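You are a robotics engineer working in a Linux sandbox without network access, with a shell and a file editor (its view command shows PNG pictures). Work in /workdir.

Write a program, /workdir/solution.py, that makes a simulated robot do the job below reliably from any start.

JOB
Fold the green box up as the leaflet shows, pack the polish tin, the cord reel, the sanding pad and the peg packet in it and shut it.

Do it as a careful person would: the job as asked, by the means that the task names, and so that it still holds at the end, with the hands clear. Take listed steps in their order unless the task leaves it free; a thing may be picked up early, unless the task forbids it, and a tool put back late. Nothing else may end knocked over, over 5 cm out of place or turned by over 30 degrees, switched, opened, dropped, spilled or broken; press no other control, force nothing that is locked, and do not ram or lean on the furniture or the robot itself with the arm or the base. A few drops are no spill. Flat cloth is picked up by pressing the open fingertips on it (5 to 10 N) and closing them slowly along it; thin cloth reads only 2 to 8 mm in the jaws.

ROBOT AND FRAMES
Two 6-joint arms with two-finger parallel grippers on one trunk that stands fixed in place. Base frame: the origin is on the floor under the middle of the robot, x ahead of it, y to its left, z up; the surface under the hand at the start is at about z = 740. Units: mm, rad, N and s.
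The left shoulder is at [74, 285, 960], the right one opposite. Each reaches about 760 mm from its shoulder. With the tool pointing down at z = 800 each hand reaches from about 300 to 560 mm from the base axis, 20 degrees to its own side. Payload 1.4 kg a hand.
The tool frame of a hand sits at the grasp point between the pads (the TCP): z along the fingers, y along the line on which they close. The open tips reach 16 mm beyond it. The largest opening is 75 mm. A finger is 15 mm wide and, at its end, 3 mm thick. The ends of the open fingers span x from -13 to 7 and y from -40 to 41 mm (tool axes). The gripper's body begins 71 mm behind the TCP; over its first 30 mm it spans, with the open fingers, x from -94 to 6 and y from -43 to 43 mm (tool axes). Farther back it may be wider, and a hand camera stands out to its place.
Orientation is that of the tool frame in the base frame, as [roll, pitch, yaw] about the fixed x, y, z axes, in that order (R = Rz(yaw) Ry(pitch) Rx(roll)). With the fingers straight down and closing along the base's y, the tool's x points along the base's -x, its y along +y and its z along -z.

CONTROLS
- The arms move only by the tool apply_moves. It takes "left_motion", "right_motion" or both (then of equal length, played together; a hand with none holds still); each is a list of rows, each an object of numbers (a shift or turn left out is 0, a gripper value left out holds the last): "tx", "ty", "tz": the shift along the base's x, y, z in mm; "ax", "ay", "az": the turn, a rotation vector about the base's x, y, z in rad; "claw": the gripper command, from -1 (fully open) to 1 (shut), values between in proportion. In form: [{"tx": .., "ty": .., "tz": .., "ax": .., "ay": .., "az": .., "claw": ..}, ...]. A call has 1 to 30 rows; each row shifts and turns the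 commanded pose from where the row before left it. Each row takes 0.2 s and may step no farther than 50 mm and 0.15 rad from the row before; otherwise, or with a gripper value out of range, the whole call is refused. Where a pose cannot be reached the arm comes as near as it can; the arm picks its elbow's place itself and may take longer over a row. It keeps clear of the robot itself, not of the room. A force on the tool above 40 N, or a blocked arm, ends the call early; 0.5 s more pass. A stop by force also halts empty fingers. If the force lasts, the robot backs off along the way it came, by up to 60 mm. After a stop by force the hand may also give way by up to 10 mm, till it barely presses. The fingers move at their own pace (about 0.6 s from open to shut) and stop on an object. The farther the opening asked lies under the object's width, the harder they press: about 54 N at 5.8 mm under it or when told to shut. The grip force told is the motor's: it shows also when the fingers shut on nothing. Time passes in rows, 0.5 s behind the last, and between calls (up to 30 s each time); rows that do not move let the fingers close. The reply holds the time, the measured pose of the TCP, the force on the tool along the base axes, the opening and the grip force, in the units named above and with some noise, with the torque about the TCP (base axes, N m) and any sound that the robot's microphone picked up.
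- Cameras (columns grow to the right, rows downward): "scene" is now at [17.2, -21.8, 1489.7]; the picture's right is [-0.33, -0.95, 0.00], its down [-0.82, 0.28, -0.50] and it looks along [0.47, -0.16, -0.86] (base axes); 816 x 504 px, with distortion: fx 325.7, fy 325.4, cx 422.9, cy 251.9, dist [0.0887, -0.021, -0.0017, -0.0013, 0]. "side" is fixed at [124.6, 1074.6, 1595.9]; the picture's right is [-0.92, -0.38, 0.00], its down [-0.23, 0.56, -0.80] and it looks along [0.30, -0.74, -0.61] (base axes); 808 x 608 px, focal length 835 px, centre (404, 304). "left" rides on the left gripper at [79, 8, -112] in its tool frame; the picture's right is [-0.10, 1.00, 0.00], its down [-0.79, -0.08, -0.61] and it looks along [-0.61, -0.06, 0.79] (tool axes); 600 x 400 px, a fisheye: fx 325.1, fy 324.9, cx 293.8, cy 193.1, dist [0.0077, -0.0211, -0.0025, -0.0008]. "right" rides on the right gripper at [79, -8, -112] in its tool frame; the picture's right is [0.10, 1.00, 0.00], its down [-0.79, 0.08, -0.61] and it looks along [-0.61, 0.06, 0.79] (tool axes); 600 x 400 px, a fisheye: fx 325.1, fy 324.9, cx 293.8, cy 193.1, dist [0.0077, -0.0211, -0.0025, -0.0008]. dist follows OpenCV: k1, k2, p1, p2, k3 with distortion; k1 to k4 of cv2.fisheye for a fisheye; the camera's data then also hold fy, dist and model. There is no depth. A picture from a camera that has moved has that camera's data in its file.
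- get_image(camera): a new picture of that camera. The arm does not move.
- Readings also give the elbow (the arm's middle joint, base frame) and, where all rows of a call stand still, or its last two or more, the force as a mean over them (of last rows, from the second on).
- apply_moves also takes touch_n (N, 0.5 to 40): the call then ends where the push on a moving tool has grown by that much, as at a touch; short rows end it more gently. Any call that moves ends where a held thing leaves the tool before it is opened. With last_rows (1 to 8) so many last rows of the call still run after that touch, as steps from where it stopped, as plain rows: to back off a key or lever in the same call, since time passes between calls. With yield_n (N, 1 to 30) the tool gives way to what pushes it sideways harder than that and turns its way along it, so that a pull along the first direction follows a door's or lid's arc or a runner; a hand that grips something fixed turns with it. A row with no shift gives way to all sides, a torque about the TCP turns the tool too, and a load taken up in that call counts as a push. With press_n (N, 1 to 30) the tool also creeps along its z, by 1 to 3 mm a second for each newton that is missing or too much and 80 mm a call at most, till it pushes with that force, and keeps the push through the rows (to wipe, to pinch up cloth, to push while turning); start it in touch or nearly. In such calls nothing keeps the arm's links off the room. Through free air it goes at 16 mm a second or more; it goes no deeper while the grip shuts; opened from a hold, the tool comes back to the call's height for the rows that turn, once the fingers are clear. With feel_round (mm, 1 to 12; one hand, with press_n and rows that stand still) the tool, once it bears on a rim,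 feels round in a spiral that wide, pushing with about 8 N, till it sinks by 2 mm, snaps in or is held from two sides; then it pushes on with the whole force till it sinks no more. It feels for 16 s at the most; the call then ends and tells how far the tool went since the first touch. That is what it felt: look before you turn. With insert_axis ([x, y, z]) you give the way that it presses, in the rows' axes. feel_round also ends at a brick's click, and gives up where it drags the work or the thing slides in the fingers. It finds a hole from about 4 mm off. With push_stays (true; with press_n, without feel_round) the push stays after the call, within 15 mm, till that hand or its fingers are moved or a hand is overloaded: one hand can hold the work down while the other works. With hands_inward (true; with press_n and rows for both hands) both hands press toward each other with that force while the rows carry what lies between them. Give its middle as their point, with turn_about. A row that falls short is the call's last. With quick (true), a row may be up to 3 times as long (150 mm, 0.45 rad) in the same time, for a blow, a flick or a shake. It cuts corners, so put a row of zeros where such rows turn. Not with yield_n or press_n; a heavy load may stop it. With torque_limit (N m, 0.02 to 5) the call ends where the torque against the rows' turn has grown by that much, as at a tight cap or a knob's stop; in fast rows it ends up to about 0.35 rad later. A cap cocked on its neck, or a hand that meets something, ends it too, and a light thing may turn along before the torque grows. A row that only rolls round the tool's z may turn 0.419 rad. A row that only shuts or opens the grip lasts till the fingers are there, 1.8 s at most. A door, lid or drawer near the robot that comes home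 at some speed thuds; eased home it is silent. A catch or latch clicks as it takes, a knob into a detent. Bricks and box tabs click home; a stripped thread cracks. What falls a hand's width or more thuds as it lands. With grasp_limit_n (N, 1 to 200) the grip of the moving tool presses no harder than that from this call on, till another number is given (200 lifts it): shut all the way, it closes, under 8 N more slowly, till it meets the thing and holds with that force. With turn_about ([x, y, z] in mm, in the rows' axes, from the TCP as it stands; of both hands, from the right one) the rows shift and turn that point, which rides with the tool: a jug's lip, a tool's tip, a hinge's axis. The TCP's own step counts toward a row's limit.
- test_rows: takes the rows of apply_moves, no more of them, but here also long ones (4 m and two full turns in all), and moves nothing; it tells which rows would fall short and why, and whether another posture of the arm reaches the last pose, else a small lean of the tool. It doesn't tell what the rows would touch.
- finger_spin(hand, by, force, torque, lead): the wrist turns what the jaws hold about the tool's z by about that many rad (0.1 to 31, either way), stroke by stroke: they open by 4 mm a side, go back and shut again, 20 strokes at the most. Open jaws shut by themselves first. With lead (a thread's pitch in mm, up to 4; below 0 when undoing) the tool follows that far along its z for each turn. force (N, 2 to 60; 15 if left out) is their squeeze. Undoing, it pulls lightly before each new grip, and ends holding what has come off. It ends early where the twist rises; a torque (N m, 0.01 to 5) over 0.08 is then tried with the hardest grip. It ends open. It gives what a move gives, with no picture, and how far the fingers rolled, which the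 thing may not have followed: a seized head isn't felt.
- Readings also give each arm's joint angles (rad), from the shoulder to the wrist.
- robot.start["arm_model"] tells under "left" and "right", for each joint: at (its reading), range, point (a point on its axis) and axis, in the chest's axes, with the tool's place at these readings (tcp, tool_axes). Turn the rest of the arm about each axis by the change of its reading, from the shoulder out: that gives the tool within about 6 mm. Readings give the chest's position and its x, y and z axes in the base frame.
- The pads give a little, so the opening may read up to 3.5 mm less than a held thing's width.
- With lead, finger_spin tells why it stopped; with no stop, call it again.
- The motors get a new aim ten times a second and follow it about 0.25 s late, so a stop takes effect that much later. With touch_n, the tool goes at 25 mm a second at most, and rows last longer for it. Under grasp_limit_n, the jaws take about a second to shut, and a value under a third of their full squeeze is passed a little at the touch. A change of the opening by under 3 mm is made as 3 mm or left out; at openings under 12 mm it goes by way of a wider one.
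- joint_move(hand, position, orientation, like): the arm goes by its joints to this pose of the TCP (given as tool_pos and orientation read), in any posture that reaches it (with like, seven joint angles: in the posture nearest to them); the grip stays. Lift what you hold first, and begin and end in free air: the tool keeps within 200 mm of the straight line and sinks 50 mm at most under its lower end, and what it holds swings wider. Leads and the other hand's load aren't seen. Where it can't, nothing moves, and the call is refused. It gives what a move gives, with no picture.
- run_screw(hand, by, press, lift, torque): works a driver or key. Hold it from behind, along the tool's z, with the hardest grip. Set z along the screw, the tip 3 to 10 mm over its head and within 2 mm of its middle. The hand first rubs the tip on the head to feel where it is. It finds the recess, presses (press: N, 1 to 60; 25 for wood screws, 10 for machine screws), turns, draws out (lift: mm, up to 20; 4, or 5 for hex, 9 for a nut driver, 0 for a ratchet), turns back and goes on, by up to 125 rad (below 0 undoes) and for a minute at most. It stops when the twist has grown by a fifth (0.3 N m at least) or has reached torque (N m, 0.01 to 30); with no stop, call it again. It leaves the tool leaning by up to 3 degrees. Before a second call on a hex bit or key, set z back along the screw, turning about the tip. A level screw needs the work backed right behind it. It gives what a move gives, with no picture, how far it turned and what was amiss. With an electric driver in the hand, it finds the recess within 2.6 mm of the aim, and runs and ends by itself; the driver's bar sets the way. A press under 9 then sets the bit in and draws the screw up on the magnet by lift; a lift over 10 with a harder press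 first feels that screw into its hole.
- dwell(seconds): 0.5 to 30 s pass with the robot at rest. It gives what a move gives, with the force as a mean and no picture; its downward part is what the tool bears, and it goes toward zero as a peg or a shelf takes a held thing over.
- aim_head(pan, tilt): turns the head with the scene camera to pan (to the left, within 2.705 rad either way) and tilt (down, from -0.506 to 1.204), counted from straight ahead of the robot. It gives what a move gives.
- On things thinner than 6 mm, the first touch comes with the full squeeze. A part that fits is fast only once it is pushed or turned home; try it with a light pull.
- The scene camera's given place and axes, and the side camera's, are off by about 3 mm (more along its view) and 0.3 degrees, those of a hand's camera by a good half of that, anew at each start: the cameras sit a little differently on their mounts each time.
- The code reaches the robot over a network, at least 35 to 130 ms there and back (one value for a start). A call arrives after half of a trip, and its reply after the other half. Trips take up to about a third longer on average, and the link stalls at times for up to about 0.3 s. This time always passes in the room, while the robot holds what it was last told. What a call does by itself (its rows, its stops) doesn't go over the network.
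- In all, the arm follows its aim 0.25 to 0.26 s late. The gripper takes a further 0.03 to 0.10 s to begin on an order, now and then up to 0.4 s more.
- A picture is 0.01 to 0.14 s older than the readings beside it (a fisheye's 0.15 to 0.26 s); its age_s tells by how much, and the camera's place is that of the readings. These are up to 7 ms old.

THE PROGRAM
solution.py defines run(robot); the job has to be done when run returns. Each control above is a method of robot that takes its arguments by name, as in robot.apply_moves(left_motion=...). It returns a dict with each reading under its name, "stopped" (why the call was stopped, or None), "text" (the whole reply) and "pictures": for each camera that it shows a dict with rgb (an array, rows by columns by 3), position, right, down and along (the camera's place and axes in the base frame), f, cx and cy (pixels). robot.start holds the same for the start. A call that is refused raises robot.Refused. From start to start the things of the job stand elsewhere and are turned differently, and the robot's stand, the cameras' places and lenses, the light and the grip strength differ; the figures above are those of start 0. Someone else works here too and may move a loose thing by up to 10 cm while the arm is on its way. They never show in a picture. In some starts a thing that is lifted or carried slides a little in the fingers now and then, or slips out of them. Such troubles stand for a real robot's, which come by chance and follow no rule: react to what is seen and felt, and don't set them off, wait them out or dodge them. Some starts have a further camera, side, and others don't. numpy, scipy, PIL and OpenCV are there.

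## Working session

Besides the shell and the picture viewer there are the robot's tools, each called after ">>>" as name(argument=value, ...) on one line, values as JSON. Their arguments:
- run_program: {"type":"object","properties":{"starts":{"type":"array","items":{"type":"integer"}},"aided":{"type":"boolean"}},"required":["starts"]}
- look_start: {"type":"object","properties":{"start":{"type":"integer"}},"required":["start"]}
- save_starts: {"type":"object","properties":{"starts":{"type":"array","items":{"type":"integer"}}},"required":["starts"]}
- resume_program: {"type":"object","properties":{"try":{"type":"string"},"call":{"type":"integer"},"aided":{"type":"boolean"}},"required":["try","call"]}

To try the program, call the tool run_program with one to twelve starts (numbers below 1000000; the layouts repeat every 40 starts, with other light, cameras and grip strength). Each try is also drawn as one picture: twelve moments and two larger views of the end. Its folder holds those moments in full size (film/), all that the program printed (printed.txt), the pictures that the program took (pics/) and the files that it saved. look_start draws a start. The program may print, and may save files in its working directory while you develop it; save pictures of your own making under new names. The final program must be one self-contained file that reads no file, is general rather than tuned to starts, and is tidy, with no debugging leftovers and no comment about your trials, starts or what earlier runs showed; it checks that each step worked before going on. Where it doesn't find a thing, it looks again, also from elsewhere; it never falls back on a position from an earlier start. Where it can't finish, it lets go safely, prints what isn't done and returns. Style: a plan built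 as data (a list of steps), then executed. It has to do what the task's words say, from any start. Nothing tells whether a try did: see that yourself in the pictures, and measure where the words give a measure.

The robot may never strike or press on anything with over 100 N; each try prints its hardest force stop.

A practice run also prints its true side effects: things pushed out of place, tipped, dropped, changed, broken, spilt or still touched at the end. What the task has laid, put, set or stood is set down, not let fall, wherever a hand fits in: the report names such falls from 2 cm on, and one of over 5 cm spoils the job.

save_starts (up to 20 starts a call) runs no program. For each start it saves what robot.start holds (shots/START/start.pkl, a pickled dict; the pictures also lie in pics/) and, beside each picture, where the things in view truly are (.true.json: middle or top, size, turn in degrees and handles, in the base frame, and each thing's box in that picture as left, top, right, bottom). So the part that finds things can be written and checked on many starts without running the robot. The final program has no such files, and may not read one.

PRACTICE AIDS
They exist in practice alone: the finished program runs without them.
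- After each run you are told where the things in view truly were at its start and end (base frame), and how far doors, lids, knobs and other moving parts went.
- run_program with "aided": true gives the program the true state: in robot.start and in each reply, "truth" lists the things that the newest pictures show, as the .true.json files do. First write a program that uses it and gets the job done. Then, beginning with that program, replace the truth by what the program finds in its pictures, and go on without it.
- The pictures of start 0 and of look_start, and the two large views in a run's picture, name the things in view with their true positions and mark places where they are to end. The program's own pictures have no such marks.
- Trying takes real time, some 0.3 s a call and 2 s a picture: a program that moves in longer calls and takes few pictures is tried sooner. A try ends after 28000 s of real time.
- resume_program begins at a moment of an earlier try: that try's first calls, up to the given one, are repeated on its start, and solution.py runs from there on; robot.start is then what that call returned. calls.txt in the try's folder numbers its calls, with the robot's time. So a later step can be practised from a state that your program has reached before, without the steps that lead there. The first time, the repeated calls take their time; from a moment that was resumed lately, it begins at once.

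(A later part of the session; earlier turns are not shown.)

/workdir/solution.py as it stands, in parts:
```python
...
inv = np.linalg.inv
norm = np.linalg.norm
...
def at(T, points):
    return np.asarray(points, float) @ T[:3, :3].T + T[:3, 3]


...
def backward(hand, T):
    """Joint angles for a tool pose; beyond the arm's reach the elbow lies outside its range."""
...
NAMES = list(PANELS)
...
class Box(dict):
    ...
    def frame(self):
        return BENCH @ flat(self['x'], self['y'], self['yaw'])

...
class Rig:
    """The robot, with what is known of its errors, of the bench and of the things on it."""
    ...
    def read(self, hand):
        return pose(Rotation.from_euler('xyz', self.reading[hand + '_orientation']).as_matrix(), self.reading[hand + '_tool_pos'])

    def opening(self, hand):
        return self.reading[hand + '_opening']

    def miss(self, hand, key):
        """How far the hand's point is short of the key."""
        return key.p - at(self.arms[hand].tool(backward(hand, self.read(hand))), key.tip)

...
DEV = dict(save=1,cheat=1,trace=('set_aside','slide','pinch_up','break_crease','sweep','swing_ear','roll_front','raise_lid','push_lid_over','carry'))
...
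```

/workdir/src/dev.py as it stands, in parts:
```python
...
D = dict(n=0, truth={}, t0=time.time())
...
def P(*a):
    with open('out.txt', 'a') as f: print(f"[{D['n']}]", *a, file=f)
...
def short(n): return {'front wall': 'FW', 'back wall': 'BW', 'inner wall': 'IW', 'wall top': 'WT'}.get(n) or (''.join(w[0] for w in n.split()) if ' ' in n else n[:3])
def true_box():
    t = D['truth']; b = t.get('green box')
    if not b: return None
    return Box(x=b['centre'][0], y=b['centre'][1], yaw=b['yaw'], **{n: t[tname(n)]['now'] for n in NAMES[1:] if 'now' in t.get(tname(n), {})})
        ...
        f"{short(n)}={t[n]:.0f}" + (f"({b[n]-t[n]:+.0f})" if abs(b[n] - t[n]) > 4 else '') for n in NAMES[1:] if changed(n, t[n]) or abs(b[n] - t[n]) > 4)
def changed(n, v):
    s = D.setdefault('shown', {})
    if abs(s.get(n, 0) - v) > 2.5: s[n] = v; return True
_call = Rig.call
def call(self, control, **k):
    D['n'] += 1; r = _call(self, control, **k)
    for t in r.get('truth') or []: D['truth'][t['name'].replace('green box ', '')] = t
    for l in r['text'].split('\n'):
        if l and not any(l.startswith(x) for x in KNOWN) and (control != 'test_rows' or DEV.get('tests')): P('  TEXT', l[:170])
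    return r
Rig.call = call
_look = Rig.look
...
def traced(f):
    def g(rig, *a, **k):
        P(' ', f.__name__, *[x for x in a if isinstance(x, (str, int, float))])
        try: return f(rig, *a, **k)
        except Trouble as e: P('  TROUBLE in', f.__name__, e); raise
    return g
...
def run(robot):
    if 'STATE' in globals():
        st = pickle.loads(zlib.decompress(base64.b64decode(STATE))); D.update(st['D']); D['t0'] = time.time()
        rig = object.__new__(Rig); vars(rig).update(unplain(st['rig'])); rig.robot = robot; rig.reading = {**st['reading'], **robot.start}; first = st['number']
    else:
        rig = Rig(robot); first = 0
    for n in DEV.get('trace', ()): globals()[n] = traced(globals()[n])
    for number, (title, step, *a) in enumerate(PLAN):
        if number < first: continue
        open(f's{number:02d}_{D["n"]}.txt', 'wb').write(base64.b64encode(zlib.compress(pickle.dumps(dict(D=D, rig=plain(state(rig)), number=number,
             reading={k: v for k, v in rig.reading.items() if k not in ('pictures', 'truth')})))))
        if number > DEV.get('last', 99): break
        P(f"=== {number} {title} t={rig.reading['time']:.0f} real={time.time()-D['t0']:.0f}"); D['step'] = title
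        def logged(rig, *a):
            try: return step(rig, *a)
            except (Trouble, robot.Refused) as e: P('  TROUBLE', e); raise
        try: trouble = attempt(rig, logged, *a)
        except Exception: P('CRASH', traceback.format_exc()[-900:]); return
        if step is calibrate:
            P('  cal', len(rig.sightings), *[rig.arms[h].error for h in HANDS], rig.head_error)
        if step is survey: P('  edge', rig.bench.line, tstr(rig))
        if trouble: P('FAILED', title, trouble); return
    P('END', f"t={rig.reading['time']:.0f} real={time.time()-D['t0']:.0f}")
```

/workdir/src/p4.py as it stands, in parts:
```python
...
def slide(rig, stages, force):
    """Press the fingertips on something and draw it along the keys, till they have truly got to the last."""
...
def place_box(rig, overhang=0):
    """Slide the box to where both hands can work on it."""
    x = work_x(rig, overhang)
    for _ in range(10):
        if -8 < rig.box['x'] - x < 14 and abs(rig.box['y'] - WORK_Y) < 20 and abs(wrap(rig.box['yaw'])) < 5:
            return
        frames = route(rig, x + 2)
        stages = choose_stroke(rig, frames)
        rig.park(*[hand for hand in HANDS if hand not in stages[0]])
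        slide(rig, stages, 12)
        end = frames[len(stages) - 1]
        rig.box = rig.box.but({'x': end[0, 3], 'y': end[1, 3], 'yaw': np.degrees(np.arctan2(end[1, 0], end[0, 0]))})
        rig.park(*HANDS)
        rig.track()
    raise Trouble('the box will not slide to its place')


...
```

```bash
cd /workdir; for s in 0 8 4; do echo "## $s"; cut -c1-230 runs/062_start$s/out.txt | grep -v ' spot ' | tail -60; ls -l --time-style=full-iso runs/062_start$s/s00* runs/062_start$s/out.txt | cut -c40-; done
```

```text
## 0
[77]   set_aside sanding pad
[78]   carry sanding pad 45
[89] === 3 slide the blank to its place t=131 real=214
[89]   slide 12
[93]   TEXT stopped in row 17 (right hand): the arm was blocked (hand on something outside); the commanded pose is now the measured one
[94]   TEXT stopped in row 11 (right hand): the arm was blocked (hand on something outside); the commanded pose is now the measured one
[95]   TEXT stopped in row 10 (right hand): the arm was blocked (hand on something outside); the commanded pose is now the measured one
[95]   TROUBLE in slide stopped in row 10 (right hand): the arm was blocked (hand on something outside); the commanded pose is now the measured one
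[95]   TROUBLE stopped in row 10 (right hand): the arm was blocked (hand on something outside); the commanded pose is now the measured one
[100]   track  at 444,13,8 err 0.0,4.1,0.2  sh=0.98
[100]   slide 12
[115]   track  at 421,6,4 err 0.4,3.4,0.2  sh=0.99
[115]   slide 12
[127]   track  at 406,5,2 err -0.5,3.6,-0.3  sh=0.99
[127] === 4 calibrate t=213 real=344
[128]   track  at 406,5,2 err -0.5,3.7,-0.3  sh=0.99
[194]   track  at 406,5,2 err 0.0,2.9,-0.3  sh=0.99
[194]   cal 31 [-1.8  1.6  1.4 -5.1  6.5 -7.5 -2.   1.9  5.1  0.  -2.5 -0.  -0.8 -0.4 -0.6] [ -4.3   2.9  -1.7   3.1  12.3 -13.8   4.8  -0.3  -0.8  -2.3  -2.7   0.1  -0.1   1.8  -2. ] [-0.2 -0.  -4.6 -0.3 -1.  -0. ]
[194] === 5 raise the near side t=286 real=461
[199]   track lr at 406,5,2 err 0.3,2.3,-0.2  sh=0.88
[199]   slide 12
[211]   track  at 402,5,1 err 0.2,3.2,0.1  sh=0.99
[211]   pinch_up left 48 20
[224]   break_crease left 30
[235]   track lr at 404,7,1 err 0.6,2.5,-0.0 ns=66(+5) sh=0.84
[235] === 6 raise the far side t=365 real=589
[238]   track lr at 404,7,1 err 0.4,2.5,-0.0  sh=0.91
[238]   slide 12
[241]   TEXT stopped in row 6 (right hand): the force on the tool passed its limit at 40 N (the readings are from after the stop); the commanded pose is now the measured one
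[251]   track  at 399,7,0 err -0.1,2.6,0.2  sh=1.00
[251]   pinch_up left 48 20
[279]   TROUBLE in pinch_up the flap has not come up
[279]   TROUBLE the flap has not come up
[284]   track  at 386,10,-1 err 1.0,3.2,0.1 fs=26(-26) sh=0.79
[289]   track lr at 386,10,-1 err 0.7,2.5,0.0 fs=26(-5) sh=0.85
[289]   pinch_up left 48 20
[297]   break_crease left 30
[307]   track lr at 364,17,-2 err 0.3,2.6,-0.3 fs=66 sh=0.88
[307] === 7 set the far side upright t=497 real=819
[311]   track r at 364,17,-2 err 0.2,2.7,-0.3  sh=0.89
[311]   sweep right 30 36 67.47506506119463
[319]   TEXT stopped in row 9 (right hand): the arm was blocked (hand on the other arm); the commanded pose is now the measured one
[321]   TEXT stopped in row 22 (right hand): the arm was blocked (hand on the other arm); the commanded pose is now the measured one
[323]   TEXT stopped in row 21 (right hand): the arm was blocked (hand on the other arm); the commanded pose is now the measured one
[324]   TROUBLE in sweep stopped in row 21 (right hand): the arm was blocked (hand on the other arm); the commanded pose is now the measured one
[324]   TROUBLE stopped in row 21 (right hand): the arm was blocked (hand on the other arm); the commanded pose is now the measured one
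[329]   track  at 314,26,-12 err -1.3,3.6,-0.1 fs=84 ffe=-9(+9) fbe=-9(+9) sh=0.76
[333]   track r at 314,26,-12 err 0.9,2.3,0.4  sh=0.89
[333]   sweep right 30 36 84.75730784106632
[350]   track lr at 314,26,-12 err 0.2,2.5,0.3 fs=95 ffe=-43 fbe=-43(-12) sh=0.86
[350] === 8 set the near side upright t=592 real=980
[354]   track r at 314,26,-12 err 0.2,2.6,0.2  sh=0.85
[354]   sweep right 30 36 65.21312691689397
[355]   TEXT right hand out of reach, approached as far as the arm can: row 6 (row 6: the arm would meet the robot's body; short by 7.0 mm and 0.017 rad)
[355]   TROUBLE in sweep a place is out of reach
[355]   TROUBLE a place is out of reach
[359]   TEXT right hand out of reach, approached as far as the arm can: row 6 (row 6: the arm would meet the robot's body; short by 14.0 mm and 0.052 rad)
[361]   TEXT right hand out of reach, approached as far as the arm can: row 1 (row 1: the arm would meet the robot's body; short by 32.0 mm and 0.122 rad)
[363]   TEXT right hand out of reach, approached as far as the arm can: row 1 (row 1: the arm would meet the robot's body; short by 35.0 mm and 0.122 rad)
[363] FAILED set the near side upright a place is out of reach
4 19:47:24.388170199 +0000 runs/062_start0/out.txt
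4 19:30:36.435585228 +0000 runs/062_start0/s00_0.txt
## 8
[53]   set_aside polish tin
[54]   carry polish tin 45
[65]   set_aside cord reel
[66]   carry cord reel 45
[77] === 3 slide the blank to its place t=105 real=177
[77]   slide 12
[89]   track  at 367,6,2 err 2.0,-2.2,-0.1  sh=0.99
[89]   slide 12
[100]   track  at 360,8,1 err 1.3,-2.4,-0.4  sh=0.99
[100] === 4 calibrate t=152 real=245
[101]   track  at 360,8,1 err 1.3,-2.4,-0.4  sh=0.99
[167]   track  at 360,8,1 err 1.6,-2.5,-0.4  sh=0.99
[167]   cal 32 [  0.4   0.2   1.5 -16.3  -4.2 -18.3 -12.9   2.7   4.6   0.6  -2.    0.3  -1.4   0.9   1.4] [-1.7  4.3  2.1 -5.8  5.2 -1.9  0.3 -3.1 10.4  0.1 -4.5  0.1 -2.9 -0.6  1.2] [ 0.4  0.  -1.9 -0.4 -1.5 -0.1]
[167] === 5 raise the near side t=221 real=359
[172]   track lr at 360,8,1 err 1.6,-2.4,-0.4  sh=0.90
[172]   pinch_up left 48 20
[184]   break_crease left 30
[194]   track lr at 363,11,1 err 2.1,-2.4,-0.2 ns=64 sh=0.88
[194] === 6 raise the far side t=265 real=442
[197]   track lr at 363,11,1 err 2.2,-2.4,-0.2  sh=0.89
[197]   pinch_up left 48 20
[208]   break_crease left 30
[218]   track lr at 361,10,1 err 1.7,-1.6,-0.4 fs=67(-72) sh=0.81
[218] === 7 set the far side upright t=303 real=520
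[222]   track r at 361,10,1 err 1.8,-1.5,-0.4  sh=0.87
[222]   sweep right 30 36 67.80488110561748
[230]   TEXT stopped in row 9 (right hand): the arm was blocked; the commanded pose is now the measured one
[232]   TEXT stopped in row 21 (right hand): the arm was blocked; the commanded pose is now the measured one
[234]   TEXT stopped in row 20 (right hand): the arm was blocked (hand on something outside); the commanded pose is now the measured one
[235]   TROUBLE in sweep stopped in row 20 (right hand): the arm was blocked (hand on something outside); the commanded pose is now the measured one
[235]   TROUBLE stopped in row 20 (right hand): the arm was blocked (hand on something outside); the commanded pose is now the measured one
[240]   track  at 313,15,-9 err 1.6,-2.1,-0.2 fs=84 ffe=-9(+9) fbe=-9(+9) sh=0.94
[244]   track r at 313,15,-9 err 3.0,-2.1,-0.0  sh=0.92
[244]   sweep right 30 36 84.01796308197606
[261]   track lr at 313,15,-9 err 1.9,-2.7,-0.1 fs=95 ffe=-44 fbe=-44(-6) sh=0.86
[261] === 8 set the near side upright t=394 real=677
[265]   track r at 313,14,-9 err 2.0,-2.0,-0.2  sh=0.86
[265]   sweep right 30 36 63.76087251029087
[266]   TEXT right hand out of reach, approached as far as the arm can: row 6 (row 6: the arm would meet the robot's body; short by 8.0 mm and 0.017 rad)
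[266]   TROUBLE in sweep a place is out of reach
[266]   TROUBLE a place is out of reach
[271]   track  at 313,14,-9 err 1.6,-1.7,-0.2  sh=0.95
[275]   track r at 313,14,-9 err 2.7,-2.0,-0.1  sh=0.88
[275]   sweep right 30 36 63.15478113580739
[276]   TEXT right hand out of reach, approached as far as the arm can: row 13 (row 13: the arm would meet the robot's body; short by 11.0 mm and 0.035 rad)
[276]   TROUBLE in sweep a place is out of reach
[276]   TROUBLE a place is out of reach
[281]   track  at 313,14,-9 err 1.7,-1.8,-0.2  sh=0.95
[285]   track r at 313,14,-9 err 2.6,-2.0,-0.1  sh=0.89
[285]   sweep right 30 36 63.382484541905946
[286]   TEXT right hand out of reach, approached as far as the arm can: row 13 (row 13: the arm would meet the robot's body; short by 4.0 mm and 0.017 rad)
[286]   TROUBLE in sweep a place is out of reach
[286]   TROUBLE a place is out of reach
[291]   track  at 313,14,-9 err 1.7,-1.9,-0.2  sh=0.95
[295]   track r at 313,14,-9 err 2.4,-1.6,-0.1  sh=0.88
[295]   sweep right 30 36 63.71461237358935
[296]   TEXT right hand out of reach, approached as far as the arm can: row 13 (row 13: the arm would meet the robot's body; short by 16.0 mm and 0.052 rad)
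[296]   TROUBLE in sweep a place is out of reach
[296]   TROUBLE a place is out of reach
[296] FAILED set the near side upright a place is out of reach
4 19:43:37.659292563 +0000 runs/062_start8/out.txt
4 19:30:35.801161326 +0000 runs/062_start8/s00_0.txt
## 4
[0] === 0 find the blank t=0 real=0
[4]   edge (np.float64(284.0), np.float64(-0.01999999999999999)) at 446,99,24 err 4.7,10.8,-0.4 
[4] === 1 calibrate roughly t=5 real=7
[5]   track  at 446,99,24 err 4.7,10.8,-0.4  sh=0.97
[5]   CHEAT place
[41]   track  at 446,99,24 err 0.7,3.7,-0.3  sh=0.99
[41]   cal 11 [-1.9  8.5 -3.2 13.4  3.1 18.7 17.2 -0.3  4.6  0.7 -8.3 -0.6 -0.9  1.6 -1.6] [ 1.   3.5  0.3  2.8 -7.1 -6.   5.7  5.5  6.6 -1.7 -2.4  0.   2.4 -0.3 -2.9] [-0.9 -0.3 -1.5 -1.3  0.6 -0.1]
[41] === 2 clear the way t=53 real=89
[42]   set_aside polish tin
[43]   carry polish tin 45
[53]   set_aside sanding pad
[54]   carry sanding pad 45
[65]   set_aside cord reel
[66]   carry cord reel 45
[77] === 3 slide the blank to its place t=114 real=186
[77]   slide 12
[81]   TEXT stopped in row 16 (right hand): the arm was blocked (hand on something outside); the commanded pose is now the measured one
[82]   TEXT stopped in row 10 (right hand): the arm was blocked (hand on something outside); the commanded pose is now the measured one
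[84]   TEXT stopped in row 3 (right hand): the arm was blocked (hand on something outside); the commanded pose is now the measured one
[85]   TEXT stopped in row 7 (right hand): the arm was blocked (hand on something outside); the commanded pose is now the measured one
[86]   TEXT stopped in row 7 (right hand): the arm was blocked (hand on something outside); the commanded pose is now the measured one
[86]   TROUBLE in slide stopped in row 7 (right hand): the arm was blocked (hand on something outside); the commanded pose is now the measured one
[86]   TROUBLE stopped in row 7 (right hand): the arm was blocked (hand on something outside); the commanded pose is now the measured one
[91]   track  at 450,26,7 err 1.4,3.9,0.3  sh=0.98
[91]   slide 12
[95]   TEXT stopped in row 7 (right hand): the arm was blocked (hand on something outside); the commanded pose is now the measured one
[97]   TEXT stopped in row 3 (right hand): the arm was blocked (hand on something outside); the commanded pose is now the measured one
[99]   TEXT stopped in row 3 (right hand): the arm was blocked (hand on something outside); the commanded pose is now the measured one
[100]   TEXT stopped in row 7 (right hand): the arm was blocked (hand on something outside); the commanded pose is now the measured one
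[101]   TEXT stopped in row 7 (right hand): the arm was blocked (hand on something outside); the commanded pose is now the measured one
[101]   TROUBLE in slide stopped in row 7 (right hand): the arm was blocked (hand on something outside); the commanded pose is now the measured one
[101]   TROUBLE stopped in row 7 (right hand): the arm was blocked (hand on something outside); the commanded pose is now the measured one
[106]   track  at 456,15,3 err 1.3,4.0,0.3  sh=0.98
[106]   slide 12
[110]   TEXT stopped in row 6 (right hand): the arm was blocked (hand on something outside); the commanded pose is now the measured one
[111]   TEXT stopped in row 11 (right hand): the arm was blocked (hand on something outside); the commanded pose is now the measured one
[112]   TEXT stopped in row 10 (right hand): the arm was blocked (hand on something outside); the commanded pose is now the measured one
[112]   TROUBLE in slide stopped in row 10 (right hand): the arm was blocked (hand on something outside); the commanded pose is now the measured one
[112]   TROUBLE stopped in row 10 (right hand): the arm was blocked (hand on something outside); the commanded pose is now the measured one
[117]   track  at 457,16,3 err 0.5,4.1,0.2  sh=0.98
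[117]   slide 12
[121]   TEXT stopped in row 6 (right hand): the arm was blocked (hand on something outside); the commanded pose is now the measured one
[122]   TEXT stopped in row 11 (right hand): the arm was blocked (hand on something outside); the commanded pose is now the measured one
[123]   TEXT stopped in row 10 (right hand): the arm was blocked (hand on something outside); the commanded pose is now the measured one
[123]   TROUBLE in slide stopped in row 10 (right hand): the arm was blocked (hand on something outside); the commanded pose is now the measured one
[123]   TROUBLE stopped in row 10 (right hand): the arm was blocked (hand on something outside); the commanded pose is now the measured one
[123] FAILED slide the blank to its place stopped in row 10 (right hand): the arm was blocked (hand on something outside); the commanded pose is now the measured one
4 19:36:36.115936059 +0000 runs/062_start4/out.txt
4 19:30:37.418677089 +0000 runs/062_start4/s00_0.txt
```

```bash
cd /workdir; ls runs/062_start4 | head -30; sed -n 106,113p runs/062_start4/calls.txt | cut -c1-300; cat dev/mont.py; grep -n "def go" -A32 dev/rig.py | head -80
```

```text
calls.txt
film
film.png
out.txt
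pics
printed.txt
s00_0.txt
s01_4.txt
s02_41.txt
s03_77.txt
solution.py
v0004_scene.pkl
v0005_scene.pkl
v0006_scene.pkl
v0009_left.pkl
v0012_left.pkl
v0015_left.pkl
v0018_left.pkl
v0021_left.pkl
v0026_right.pkl
v0029_right.pkl
v0032_right.pkl
v0035_right.pkl
v0038_right.pkl
v0041_scene.pkl
v0042_scene.pkl
v0045_right.pkl
v0053_scene.pkl
v0056_right.pkl
v0065_scene.pkl
106 183.0 s get_image
107 185.8 s apply_moves
108 189.0 s apply_moves
109 191.2 s apply_moves
110 193.6 s apply_moves
111 196.9 s apply_moves
112 200.0 s apply_moves
113 202.4 s apply_moves
import sys,cv2,numpy as np,glob,os
# usage: mont.py run cols width pattern...   -> tmp/m.png
run=sys.argv[1]; cols=int(sys.argv[2]); w=int(sys.argv[3])
d=sorted(glob.glob('runs/*'))[-1] if run=='.' else sorted(glob.glob(f'runs/{run}*'))[0]
fs=[]
for p in sys.argv[4:]:
    fs+=sorted(glob.glob(f'{d}/{p}.png' if '/' in p else f'{d}/pics/{p}.png'))
ims=[]
for f in fs:
    im=cv2.imread(f); h=int(w*2/3)
    k=min(w/im.shape[1],h/im.shape[0]); im=cv2.resize(im,None,fx=k,fy=k,interpolation=cv2.INTER_AREA if k<1 else cv2.INTER_CUBIC)
    o=np.zeros((h,w,3),np.uint8); o[:im.shape[0],:im.shape[1]]=im[:h,:w]
    cv2.putText(o,os.path.basename(f)[:-4],(3,16),0,0.55,(0,0,255),2); ims.append(o)
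while len(ims)%cols: ims.append(np.zeros_like(ims[0]))
cv2.imwrite('tmp/m.png',np.vstack([np.hstack(ims[i:i+cols]) for i in range(0,len(ims),cols)]))
92:    def go(s,keys,W=None,step=20,turn=0.12,tries=2,**kw):
93-        W=s.B if W is None else W
94-        keys={h:k if isinstance(k,list) else [k] for h,k in keys.items()}
95-        rows={}; idx={}
96-        for h,ks in keys.items():
97-            rows[h]=[]; idx[h]=[]
98-            for j,k in enumerate(ks):
99-                r=s.rows(h,[k],W,step,turn); rows[h]+=r; idx[h]+=[j]*len(r)
100-        for h,k in keys.items(): s.key[h]=(W@T_(k[-1].R,k[-1].p),k[-1].tip); s.held[h]=(k[-1],W)
101-        m=max(len(r) for r in rows.values())
102-        for r in rows.values(): r+=[{'tx':0.}]*(m-len(r))
103-        for i in range(0,m,30):
104-            r=s.call('apply_moves',**{h+'_motion':v[i:i+30] for h,v in rows.items()},**kw)
105-            if r['stopped'] or 'out of reach' in r['text']:
106-                s.p('   SHORT/STOP',r['stopped'])
107-                for h in s.cmd: s.cmd[h]=s.read(h)
108-                if r['stopped'] and tries:
109-                    import re; n=re.search(r'row (\d+)',r['stopped']); n=i+int(n.group(1))-1 if n else i
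110-                    for h in s.cmd:
111-                        if h not in keys and h in s.held and s.held[h][0].F.any(): s.go({h:s.held[h][0]},s.held[h][1],tries=0)
112-                    s.go({h:ks[idx[h][min(n,len(idx[h])-1)]:] for h,ks in keys.items()},W,step,turn,tries-1,**kw)
113-                return False
114-        return True
115-    def show(s,h,tag='',W=None,tip=(-3,0,16)):
116-        W=s.B if W is None else W; R=W[:3,:3].T
117-        s.p(f"[{s.n}] {tag} {h[0]} tip={s.tip(h,W,tip)} F={R@s.last[h+'_wrist_force']} open={s.last[h+'_opening']}")
118-    def look(s,cam,tag=''):
119-        s.pic(cam); b=s.truth.get('green box',{})
120-        s.p(f'   [{s.n}]',tag,'t',s.last['time'],b.get('centre'),b.get('yaw'),b.get('tilt'),' '.join(f"{k}={t['now']:.0f}" for k,t in sorted(s.truth.items()) if 'now' in t and abs(t['now'])>1.5 and k not in s.hide))
121-    def locate(s):
122-        """box pose from the truth of the panels that lie flat or whose pivots are on the base"""
123-        s.pic('scene'); b=s.truth['green box']; c=np.array(b['centre'][:2]); yaw=b['yaw']
124-        s.B=boxT(c[0],c[1],yaw)
```

```bash
cd /workdir; cat > mk.sh <<'E'
#!/bin/bash
# mk.sh "DEV dict" [run-prefix step]...   |  mk.sh final
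cd /workdir; cat src/p[1-9].py > solution.py
if [ "$1" != final ]; then echo "DEV = dict($1)" >> solution.py; cat src/dev.py >> solution.py; fi
shift; [ -n "$1" ] && echo "STATES = []" >> solution.py
while [ -n "$1" ]; do f=$(ls runs/$1/s$(printf %02d $2)_*.txt); echo "STATES.append('$(cat $f)')" >> solution.py; echo $f; shift; shift; done
python3 -m py_compile solution.py
E
python3 - <<'E'
s=open('src/dev.py').read()
s=s.replace("""    if 'STATE' in globals():
        st = pickle.loads(zlib.decompress(base64.b64decode(STATE))); D.update""","""    if 'STATES' in globals():
        st = min((pickle.loads(zlib.decompress(base64.b64decode(x))) for x in STATES), key=lambda st: abs(st['reading']['time'] - robot.start['time'])); D.update""")
s=s.replace("""    return r
Rig.call = call""","""    if control == 'apply_moves':
        with open('moves.txt', 'a') as f:
            for h in HANDS:
                if h + '_motion' in k or self.last[h].push.any():
                    key, R = self.last[h], self.box.frame[:3, :3]
                    lag = np.degrees(backward(h, self.command[h]) - backward(h, self.read(h)))
                    print(f"[{D['n']}]", h[0].upper() if h + '_motion' in k else h[0], len(k.get(h + '_motion', ())), 'at', at(inv(self.box.frame), key.p).round().astype(int), 'miss', self.miss(h, key) @ R, 'push', (key.push @ R).round().astype(int),
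                          'F', (np.array(r[h + '_wrist_force']) @ R).round().astype(int), 'lag', lag.round().astype(int), round(norm((self.command[h] - self.read(h))[:3, 3])), 'o', self.opening(h), 'STOP' if r['stopped'] else '', file=f)
        if D.get('step') and any(w in D['step'] for w in DEV.get('peek', ())):
            D['n'] += 1; p = _call(self, 'get_image', camera=DEV.get('cam', 'scene'))
            for t in p.get('truth') or []: D['truth'][t['name'].replace('green box ', '')] = t
            t = true_box()
            with open('moves.txt', 'a') as f: print('      true', f"{t['x']:.0f},{t['y']:.0f},{t['yaw']:.0f}", *[f"{short(n)}={t[n]:.0f}" for n in NAMES[1:] if changed(n, t[n], 'peeked')], file=f)
    return r
Rig.call = call""")
s=s.replace("""def changed(n, v):
    s = D.setdefault('shown', {})""","""def changed(n, v, k='shown'):
    s = D.setdefault(k, {})""")
s=s.replace("P('  TEXT', l[:170])","P('  TEXT', l.replace('; the commanded pose is now the measured one', '').replace(', approached as far as the arm can', '')[:150])")
s=s.replace("*[x for x in a if isinstance(x, (str, int, float))]","*[round(x) if isinstance(x, float) else x for x in a if isinstance(x, (str, int, float))]")
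s=s.replace("P('  TROUBLE in', f.__name__, e); raise","raise").replace("P('  TROUBLE', e); raise","P('  TROUBLE', str(e)[:70]); raise")
open('src/dev.py','w').write(s)
s=open('src/p4.py').read()
s=s.replace("slide(rig, stages, 12)","slide(rig, stages, 6)")
open('src/p4.py','w').write(s)
E
./mk.sh "cheat=1,trace=('slide','sweep'),peek=('slide','upright'),last=7,only=1" 062_start4 3 062_start8 7
python3 - <<'E'
s=open('/workdir/src/dev.py').read()
s=s.replace("if number > DEV.get('last', 99): break","if number > DEV.get('last', 99) or number >= first + DEV.get('only', 99): break")
open('/workdir/src/dev.py','w').write(s)
E
./mk.sh "cheat=1,trace=('slide','sweep'),peek=('slide','upright'),only=1" 062_start4 3 062_start8 7; grep -l "sweep" dev/e*.py | tail -3
```

```text
runs/062_start4/s03_77.txt
runs/062_start8/s07_218.txt
runs/062_start4/s03_77.txt
runs/062_start8/s07_218.txt
dev/e26.py
dev/e27.py
dev/e35.py
```

>>> resume_program(try="062_start4", call=77, aided=true)

```text
start 4: the program ran to its end; ended at 139 s after 21 calls; force stops 0; side effects: none; picture: runs/063_start4/film.png
truly, at the start (base frame, mm): green box middle [446.0, 99.0, 741.0], turned 24.0 degrees; polish tin middle [434.0, -201.0, 750.0], turned -57.0 degrees; green box inside top [445.0, 101.0, 743.0], turned 24.0 degrees; cord reel middle [648.0, -217.0, 751.0], turned -11.0 degrees; sanding pad middle [558.0, -149.0, 750.0], turned -65.0 degrees; peg packet middle [492.0, -350.0, 750.0], turned 159.0 degrees; green box left back ear middle [301.0, 156.0, 741.0], turned to 0.0 degrees (shut 90.0, open 0.0); green box left side middle [345.0, 55.0, 741.0], turned to 0.0 degrees (shut 90.0, open 0.0); green box left lid wing middle [266.0, 260.0, 741.0], turned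 to 0.0 degrees (shut 90.0, open 0.0); green box back wall middle [402.0, 201.0, 741.0], turned to -0.0 degrees (shut 90.0, open 0.0); green box left front ear middle [390.0, -48.0, 741.0], turned to -0.0 degrees (shut 90.0, open 0.0); green box lid middle [359.0, 297.0, 741.0], turned to -0.0 degrees (shut 90.0, open 0.0); green box front wall middle [490.0, -2.0, 741.0], turned to -0.0 degrees (shut 90.0, open 0.0); green box wall top middle [501.0, -27.0, 741.0], turned to -0.0 degrees (shut 90.0, open 0.0); green box right back ear middle [503.0, 244.0, 741.0], turned to 0.0 degrees (shut 90.0, open 0.0); green box inner wall middle [512.0, -52.0, 741.0], turned to -0.0 degrees (shut 90.0, open 0.0)
truly, at the end (base frame, mm): green box middle [447.0, 21.0, 742.0], turned 5.0 degrees; polish tin middle [440.0, -409.0, 750.0], turned -57.0 degrees; green box inside top [447.0, 23.0, 743.0], turned 5.0 degrees; cord reel middle [590.0, -333.0, 751.0], turned -10.0 degrees; sanding pad middle [518.0, -436.0, 750.0], turned 0.0 degrees; peg packet middle [492.0, -350.0, 750.0], turned 159.0 degrees; green box lid flap middle [422.0, 338.0, 742.0], turned to 0.3 degrees (shut 90.0, open 0.0); green box left lid wing middle [330.0, 232.0, 742.0], turned to 0.6 degrees (shut 90.0, open 0.0); green box lid middle [430.0, 237.0, 741.0], turned to 0.0 degrees (shut 90.0, open 0.0); green box left back ear middle [328.0, 123.0, 742.0], turned to 0.0 degrees (shut 90.0, open 0.0); green box right lid wing middle [530.0, 248.0, 742.0], turned to 0.3 degrees (shut 90.0, open 0.0); green box left front ear middle [346.0, -99.0, 742.0], turned to 0.0 degrees (shut 90.0, open 0.0); green box inner wall middle [460.0, -143.0, 742.0], turned to 0.1 degrees (shut 90.0, open 0.0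); green box back wall middle [438.0, 132.0, 742.0], turned to -0.0 degrees (shut 90.0, open 0.0); green box wall top middle [458.0, -116.0, 742.0], turned to -0.1 degrees (shut 90.0, open 0.0); green box front wall middle [456.0, -89.0, 742.0], turned to -0.0 degrees (shut 90.0, open 0.0)
truly, parts that move: green box left back ear turns from 90 (shut) to 0 (open) degrees: 0 at the start, 0 to 0 on the way, 0 at the end; green box left side turns from 90 (shut) to 0 (open) degrees: 0 at the start, 0 to 0 on the way, 0 at the end; green box left lid wing turns from 90 (shut) to 0 (open) degrees: 0 at the start, 0 to 0.6 on the way, 0.6 at the end; green box back wall turns from 90 (shut) to 0 (open) degrees: -0 at the start, -0 to -0 on the way, -0 at the end; green box left front ear turns from 90 (shut) to 0 (open) degrees: -0 at the start, -0 to -0 on the way, 0 at the end; green box lid turns from 90 (shut) to 0 (open) degrees: -0 at the start, -0 to -0 on the way, 0 at the end; green box front wall turns from 90 (shut) to 0 (open) degrees: -0 at the start, -0 to -0 on the way, -0 at the end; green box wall top turns from 90 (shut) to 0 (open) degrees: -0 at the start, -0.1 to -0 on the way, -0.1 at the end
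```

>>> resume_program(try="062_start8", call=218, aided=true)

```text
start 8: the program ran to its end; ended at 345 s after 36 calls; force stops 0; side effects: none; picture: runs/064_start8/film.png
truly, at the start (base frame, mm): green box middle [384.0, -27.0, 741.0], turned 3.0 degrees; polish tin middle [382.0, -286.0, 750.0], turned 178.0 degrees; green box inside top [384.0, -25.0, 743.0], turned 3.0 degrees; cord reel middle [547.0, -278.0, 751.0], turned 79.0 degrees; sanding pad middle [291.0, -368.0, 750.0], turned -25.0 degrees; peg packet middle [245.0, -227.0, 750.0], turned 78.0 degrees; green box left side middle [274.0, -32.0, 741.0], turned to 0.0 degrees (shut 90.0, open 0.0); green box left back ear middle [269.0, 78.0, 741.0], turned to 0.0 degrees (shut 90.0, open 0.0); green box left front ear middle [280.0, -145.0, 741.0], turned to -0.0 degrees (shut 90.0, open 0.0); green box back wall middle [379.0, 84.0, 741.0], turned to -0.0 degrees (shut 90.0, open 0.0); green box front wall middle [390.0, -138.0, 741.0], turned to -0.0 degrees (shut 90.0, open 0.0); green box wall top middle [391.0, -165.0, 741.0], turned to -0.0 degrees (shut 90.0, open 0.0); green box left lid wing middle [273.0, 187.0, 741.0], turned to 0.0 degrees (shut 90.0, open 0.0); green box inner wall middle [393.0, -192.0, 741.0], turned to 0.0 degrees (shut 90.0, open 0.0); green box right side middle [495.0, -21.0, 741.0], turned to 0.0 degrees (shut 90.0, open 0.0); green box lid middle [374.0, 189.0, 741.0], turned to 0.0 degrees (shut 90.0, open 0.0)
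truly, at the end (base frame, mm): green box middle [360.0, 10.0, 741.0], turned 0.0 degrees; polish tin middle [427.0, -450.0, 750.0], turned 179.0 degrees; green box inside top [360.0, 12.0, 743.0], turned 0.0 degrees; cord reel middle [535.0, -331.0, 751.0], turned 80.0 degrees; sanding pad middle [291.0, -368.0, 750.0], turned -25.0 degrees; peg packet middle [427.0, -361.0, 750.0], turned 0.0 degrees; green box lid flap middle [358.0, 327.0, 742.0], turned to 0.2 degrees (shut 90.0, open 0.0); green box inner wall middle [362.0, -155.0, 742.0], turned to 0.1 degrees (shut 90.0, open 0.0); green box wall top middle [361.0, -128.0, 742.0], turned to -0.1 degrees (shut 90.0, open 0.0); green box left front ear middle [264.0, -103.0, 763.0], turned to 0.3 degrees (shut 90.0, open 0.0); green box front wall middle [361.0, -101.0, 742.0], turned to 0.0 degrees (shut 90.0, open 0.0); green box lid middle [358.0, 226.0, 742.0], turned to -0.1 degrees (shut 90.0, open 0.0); green box left lid wing middle [258.0, 228.0, 742.0], turned to 0.2 degrees (shut 90.0, open 0.0); green box right front ear middle [465.0, -95.0, 767.0], turned to -40.0 degrees (shut 90.0, open 0.0); green box right lid wing middle [459.0, 230.0, 742.0], turned to 0.1 degrees (shut 90.0, open 0.0); green box left side middle [263.0, 9.0, 763.0], turned to 64.1 degrees (shut 90.0, open 0.0)
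truly, parts that move: green box left side turns from 90 (shut) to 0 (open) degrees: 0 at the start, 0 to 114.4 on the way, 64.1 at the end; green box left back ear turns from 90 (shut) to 0 (open) degrees: 0 at the start, -0.7 to 0.2 on the way, -0.5 at the end; green box left front ear turns from 90 (shut) to 0 (open) degrees: -0 at the start, -0 to 0.3 on the way, 0.3 at the end; green box back wall turns from 90 (shut) to 0 (open) degrees: -0 at the start, -0.3 to 2.4 on the way, 0.1 at the end; green box front wall turns from 90 (shut) to 0 (open) degrees: -0 at the start, -0 to 0.5 on the way, 0 at the end; green box wall top turns from 90 (shut) to 0 (open) degrees: -0 at the start, -0.2 to -0 on the way, -0.1 at the end; green box left lid wing turns from 90 (shut) to 0 (open) degrees: 0 at the start, 0 to 0.2 on the way, 0.2 at the end; green box inner wall turns from 90 (shut) to 0 (open) degrees: 0 at the start, 0 to 0.2 on the way, 0.1 at the end
```

```bash
cd /workdir; cat runs/063*/out.txt runs/063*/moves.txt | grep -v true; cat runs/064*/out.txt runs/064*/moves.txt; ls -l --time-style=full-iso runs/06[34]*/s0* | cut -c40-
```

```text
[77] === 3 slide the blank to its place t=114 real=0
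[77]   slide 6
[98]   track  at 447,21,5 err 1.1,4.0,-0.5  sh=0.98
[98] END t=139 real=47
[78] L 10 at [  0 170  78] miss [-2.1 -1.3  0.5] push [0 0 0] F [-1  1  1] lag [0 0 0 0 0 0] 3 o 40.0 
[80] R 12 at [   0 -165   78] miss [-2.6  0.1 -4.4] push [0 0 0] F [-7 -1  0] lag [ 0  1 -1  1  0  0] 5 o 39.8 
[82] L 7 at [  0 170   3] miss [ 5.  -2.8  2.4] push [ 0  0 -6] F [-3  2  5] lag [0 1 0 0 0 0] 8 o 40.0 
[82] R 7 at [   0 -165    3] miss [ 3.5  0.2 -0.8] push [ 0  0 -6] F [-5 -1 10] lag [0 3 2 0 0 0] 36 o 39.8 
[84] L 15 at [27 73  3] miss [ 5.1 -7.   1.9] push [ 0 -3 -6] F [-3  4  6] lag [ 0  1  0 -3 -2  1] 17 o 39.8 
[84] R 15 at [-108 -234    3] miss [-14.1  -1.2  -0.7] push [-2 -1 -6] F [5 1 6] lag [ 0  2  2  7 -2 -1] 59 o 40.0 
[86] L 3 at [32 66  3] miss [ 7.  -5.2  2. ] push [ 0 -3 -6] F [-3  4  6] lag [ 0  1  0 -3 -2  0] 16 o 39.8 
[86] R 3 at [-122 -235    3] miss [-16.1   0.2  -0.6] push [-2 -1 -6] F [6 0 5] lag [ 0  1  2  7 -2 -1] 60 o 40.0 
[88] L 3 at [27 73  3] miss [ 0.3 -0.1  2.4] push [ 0  0 -6] F [ 1 -3  6] lag [ 0  1  1  0 -1  0] 17 o 40.0 
[88] R 3 at [-108 -234    3] miss [-3.4 -1.1 -1.3] push [ 0  0 -6] F [-3  0  8] lag [ 0  2  1  2 -1  0] 32 o 39.8 
[90] L 8 at [ 27  73 110] miss [ 0.9 -0.6  2.5] push [0 0 0] F [ 0 -1  0] lag [0 0 0 0 0 0] 3 o 40.0 
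[90] r 0 at [-108 -234    3] miss [-3.5 -1.2 -1.4] push [ 0  0 -6] F [-2 -1  9] lag [ 0  2  1  2 -1  0] 32 o 39.8 
[92] R 8 at [-108 -234  110] miss [ 1.6 -0.9  4.1] push [0 0 0] F [ 0 -1 -1] lag [ 0  0  0  0 -1  0] 4 o 39.8 
[94] L 14 at [-162  410  170] miss [ 0.2 -0.4  1.5] push [0 0 0] F [3 0 0] lag [0 0 0 0 0 0] 2 o 74.9 
[96] R 8 at [-162 -430  170] miss [ 1.2 -0.6  3.2] push [0 0 0] F [ 1  0 -2] lag [ 0 -1  0  0  0  0] 3 o 74.9 
[218] === 7 set the far side upright t=303 real=0
[224]   track r at 361,10,1 err 1.8,-1.8,-0.4  sh=0.88
[224]   sweep right 30 36 68
[254]   track lr at 360,10,0 err 2.6,-2.5,0.5 fs=93 ffe=-40 fbe=-40 sh=0.83
[254] END t=345 real=91
[219] L 9 at [ 0 45 85] miss [-1.   0.3  4.5] push [0 0 0] F [-2  1 -1] lag [ 0 -1  0  1 -1  0] 4 o 19.8 
      true 361,10,1 ns=64 fs=67
[221] L 9 at [ 0 45  3] miss [ 2.6 -3.2  0.3] push [  0   0 -15] F [-2  2 17] lag [0 5 2 3 3 0] 55 o 19.8 
      true 361,10,1
[225] l 0 at [ 0 45  3] miss [ 2.8 -2.8  0.3] push [  0   0 -15] F [-1  3 17] lag [0 5 1 3 3 0] 55 o 19.8 
[225] R 8 at [121 -25  95] miss [-0.2  0.5  4.5] push [0 0 0] F [-6 -3 -1] lag [0 0 0 1 0 0] 5 o 27.9 
      true 361,10,1
[227] l 0 at [ 0 45  3] miss [ 2.9 -2.7  0.3] push [  0   0 -15] F [-2  3 18] lag [0 5 1 3 3 0] 55 o 19.8 
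[227] R 4 at [121 -25  17] miss [-0.2 -0.5 -1.3] push [0 0 0] F [-6 -4  1] lag [ 0  0  1 -1  0  0] 1 o 0.0 
      true 361,10,1
[229] l 0 at [ 0 45  3] miss [ 2.9 -2.7  0.3] push [  0   0 -15] F [-1  2 17] lag [0 5 1 3 3 0] 55 o 19.8 
[229] R 10 at [ 85 -25  38] miss [ 3.  -0.6  5.7] push [-4  0 -1] F [7 2 1] lag [1 0 1 4 2 1] 27 o 0.0 
      true 361,10,1 fs=102
[231] l 0 at [ 0 45  3] miss [ 2.8 -2.6  0.5] push [  0   0 -15] F [-1  2 17] lag [-1  5  2  3  4  0] 55 o 19.8 
[231] R 4 at [ 77 -25  41] miss [-0.6  0.2  9.9] push [-5  0 -2] F [6 1 1] lag [1 0 2 5 2 1] 38 o 0.0 
      true 361,10,1 fs=109
[233] l 0 at [ 0 45  3] miss [ 2.8 -2.5  0.5] push [  0   0 -15] F [-2  3 18] lag [0 5 2 3 4 0] 55 o 19.8 
[233] R 4 at [ 65 -25  41] miss [-4.7  0.7  9.9] push [-4  0 -4] F [5 1 0] lag [1 1 2 6 2 1] 45 o 0.0 
      true 360,10,1 fs=122
[235] l 0 at [ 0 45  3] miss [ 2.8 -2.5  0.5] push [  0   0 -15] F [ 0  2 17] lag [-1  5  2  3  4  0] 55 o 19.8 
[235] R 10 at [ 56 -25  27] miss [-7.   0.1  3.1] push [-6  0 -8] F [ 5 -1  8] lag [1 3 3 8 2 2] 78 o 0.0 
      true 360,10,1 fs=138 ffe=-7 fbe=-7
[237] l 0 at [ 0 45  3] miss [ 2.8 -2.5  0.6] push [  0   0 -15] F [-1  2 17] lag [-1  5  2  3  4  0] 55 o 19.8 
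[237] R 10 at [ 53 -25  23] miss [-5.2  1.4  4. ] push [ -8   0 -14] F [ 5 -2 15] lag [ 2  5  5 10  2  2] 112 o 0.0 
      true 360,10,1 fs=144 ffe=-20 fbe=-20
[239] l 0 at [ 0 45  3] miss [ 2.8 -2.5  0.6] push [  0   0 -15] F [-2  2 17] lag [-1  5  2  3  4  0] 55 o 19.8 
[239] R 9 at [ 51 -25  21] miss [-4.4  1.5  5.9] push [ -9   0 -20] F [ 7 -2 21] lag [ 2  8  6 13  2  2] 143 o 0.0 
      true 360,10,1 fs=151 ffe=-44 fbe=-44
[242] l 0 at [ 0 45  3] miss [ 3.  -2.2  0.6] push [  0   0 -15] F [-1  3 17] lag [-1  5  2  3  4  0] 55 o 19.8 
[242] R 27 at [109 -25  95] miss [ 2.3 -2.3  3.8] push [0 0 0] F [ 0  0 -2] lag [ 0 -1  0  0  0  0] 5 o 0.0 
      true 360,10,0 fs=93 ffe=-40 fbe=-40
[244] L 8 at [  0  45 110] miss [ 0.3 -0.6 -0.6] push [0 0 0] F [-1  0 -1] lag [0 0 0 0 1 0] 1 o 19.8 
      true 360,10,0
[246] L 11 at [-36 390 130] miss [-0.   0.5 -0.5] push [0 0 0] F [-1  0 -1] lag [0 0 0 0 0 0] 1 o 74.7 
      true 360,10,0
[248] R 4 at [109 -25 110] miss [ 1.4 -1.4  3.2] push [0 0 0] F [-1 -1 -2] lag [ 0 -1  0  0  0  0] 4 o 0.0 
      true 360,10,0
[250] R 9 at [ -43 -250  130] miss [-0.1 -4.5  1.2] push [0 0 0] F [1 0 1] lag [-1  0  0  0  0 -1] 5 o 75.0 
      true 360,10,0
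-24 19:53:32.138929776 +0000 runs/063_start4/s03_77.txt
-24 19:54:19.566931510 +0000 runs/063_start4/s04_98.txt
-24 20:02:06.094948561 +0000 runs/064_start8/s07_218.txt
-24 20:03:37.494951902 +0000 runs/064_start8/s08_254.txt
```

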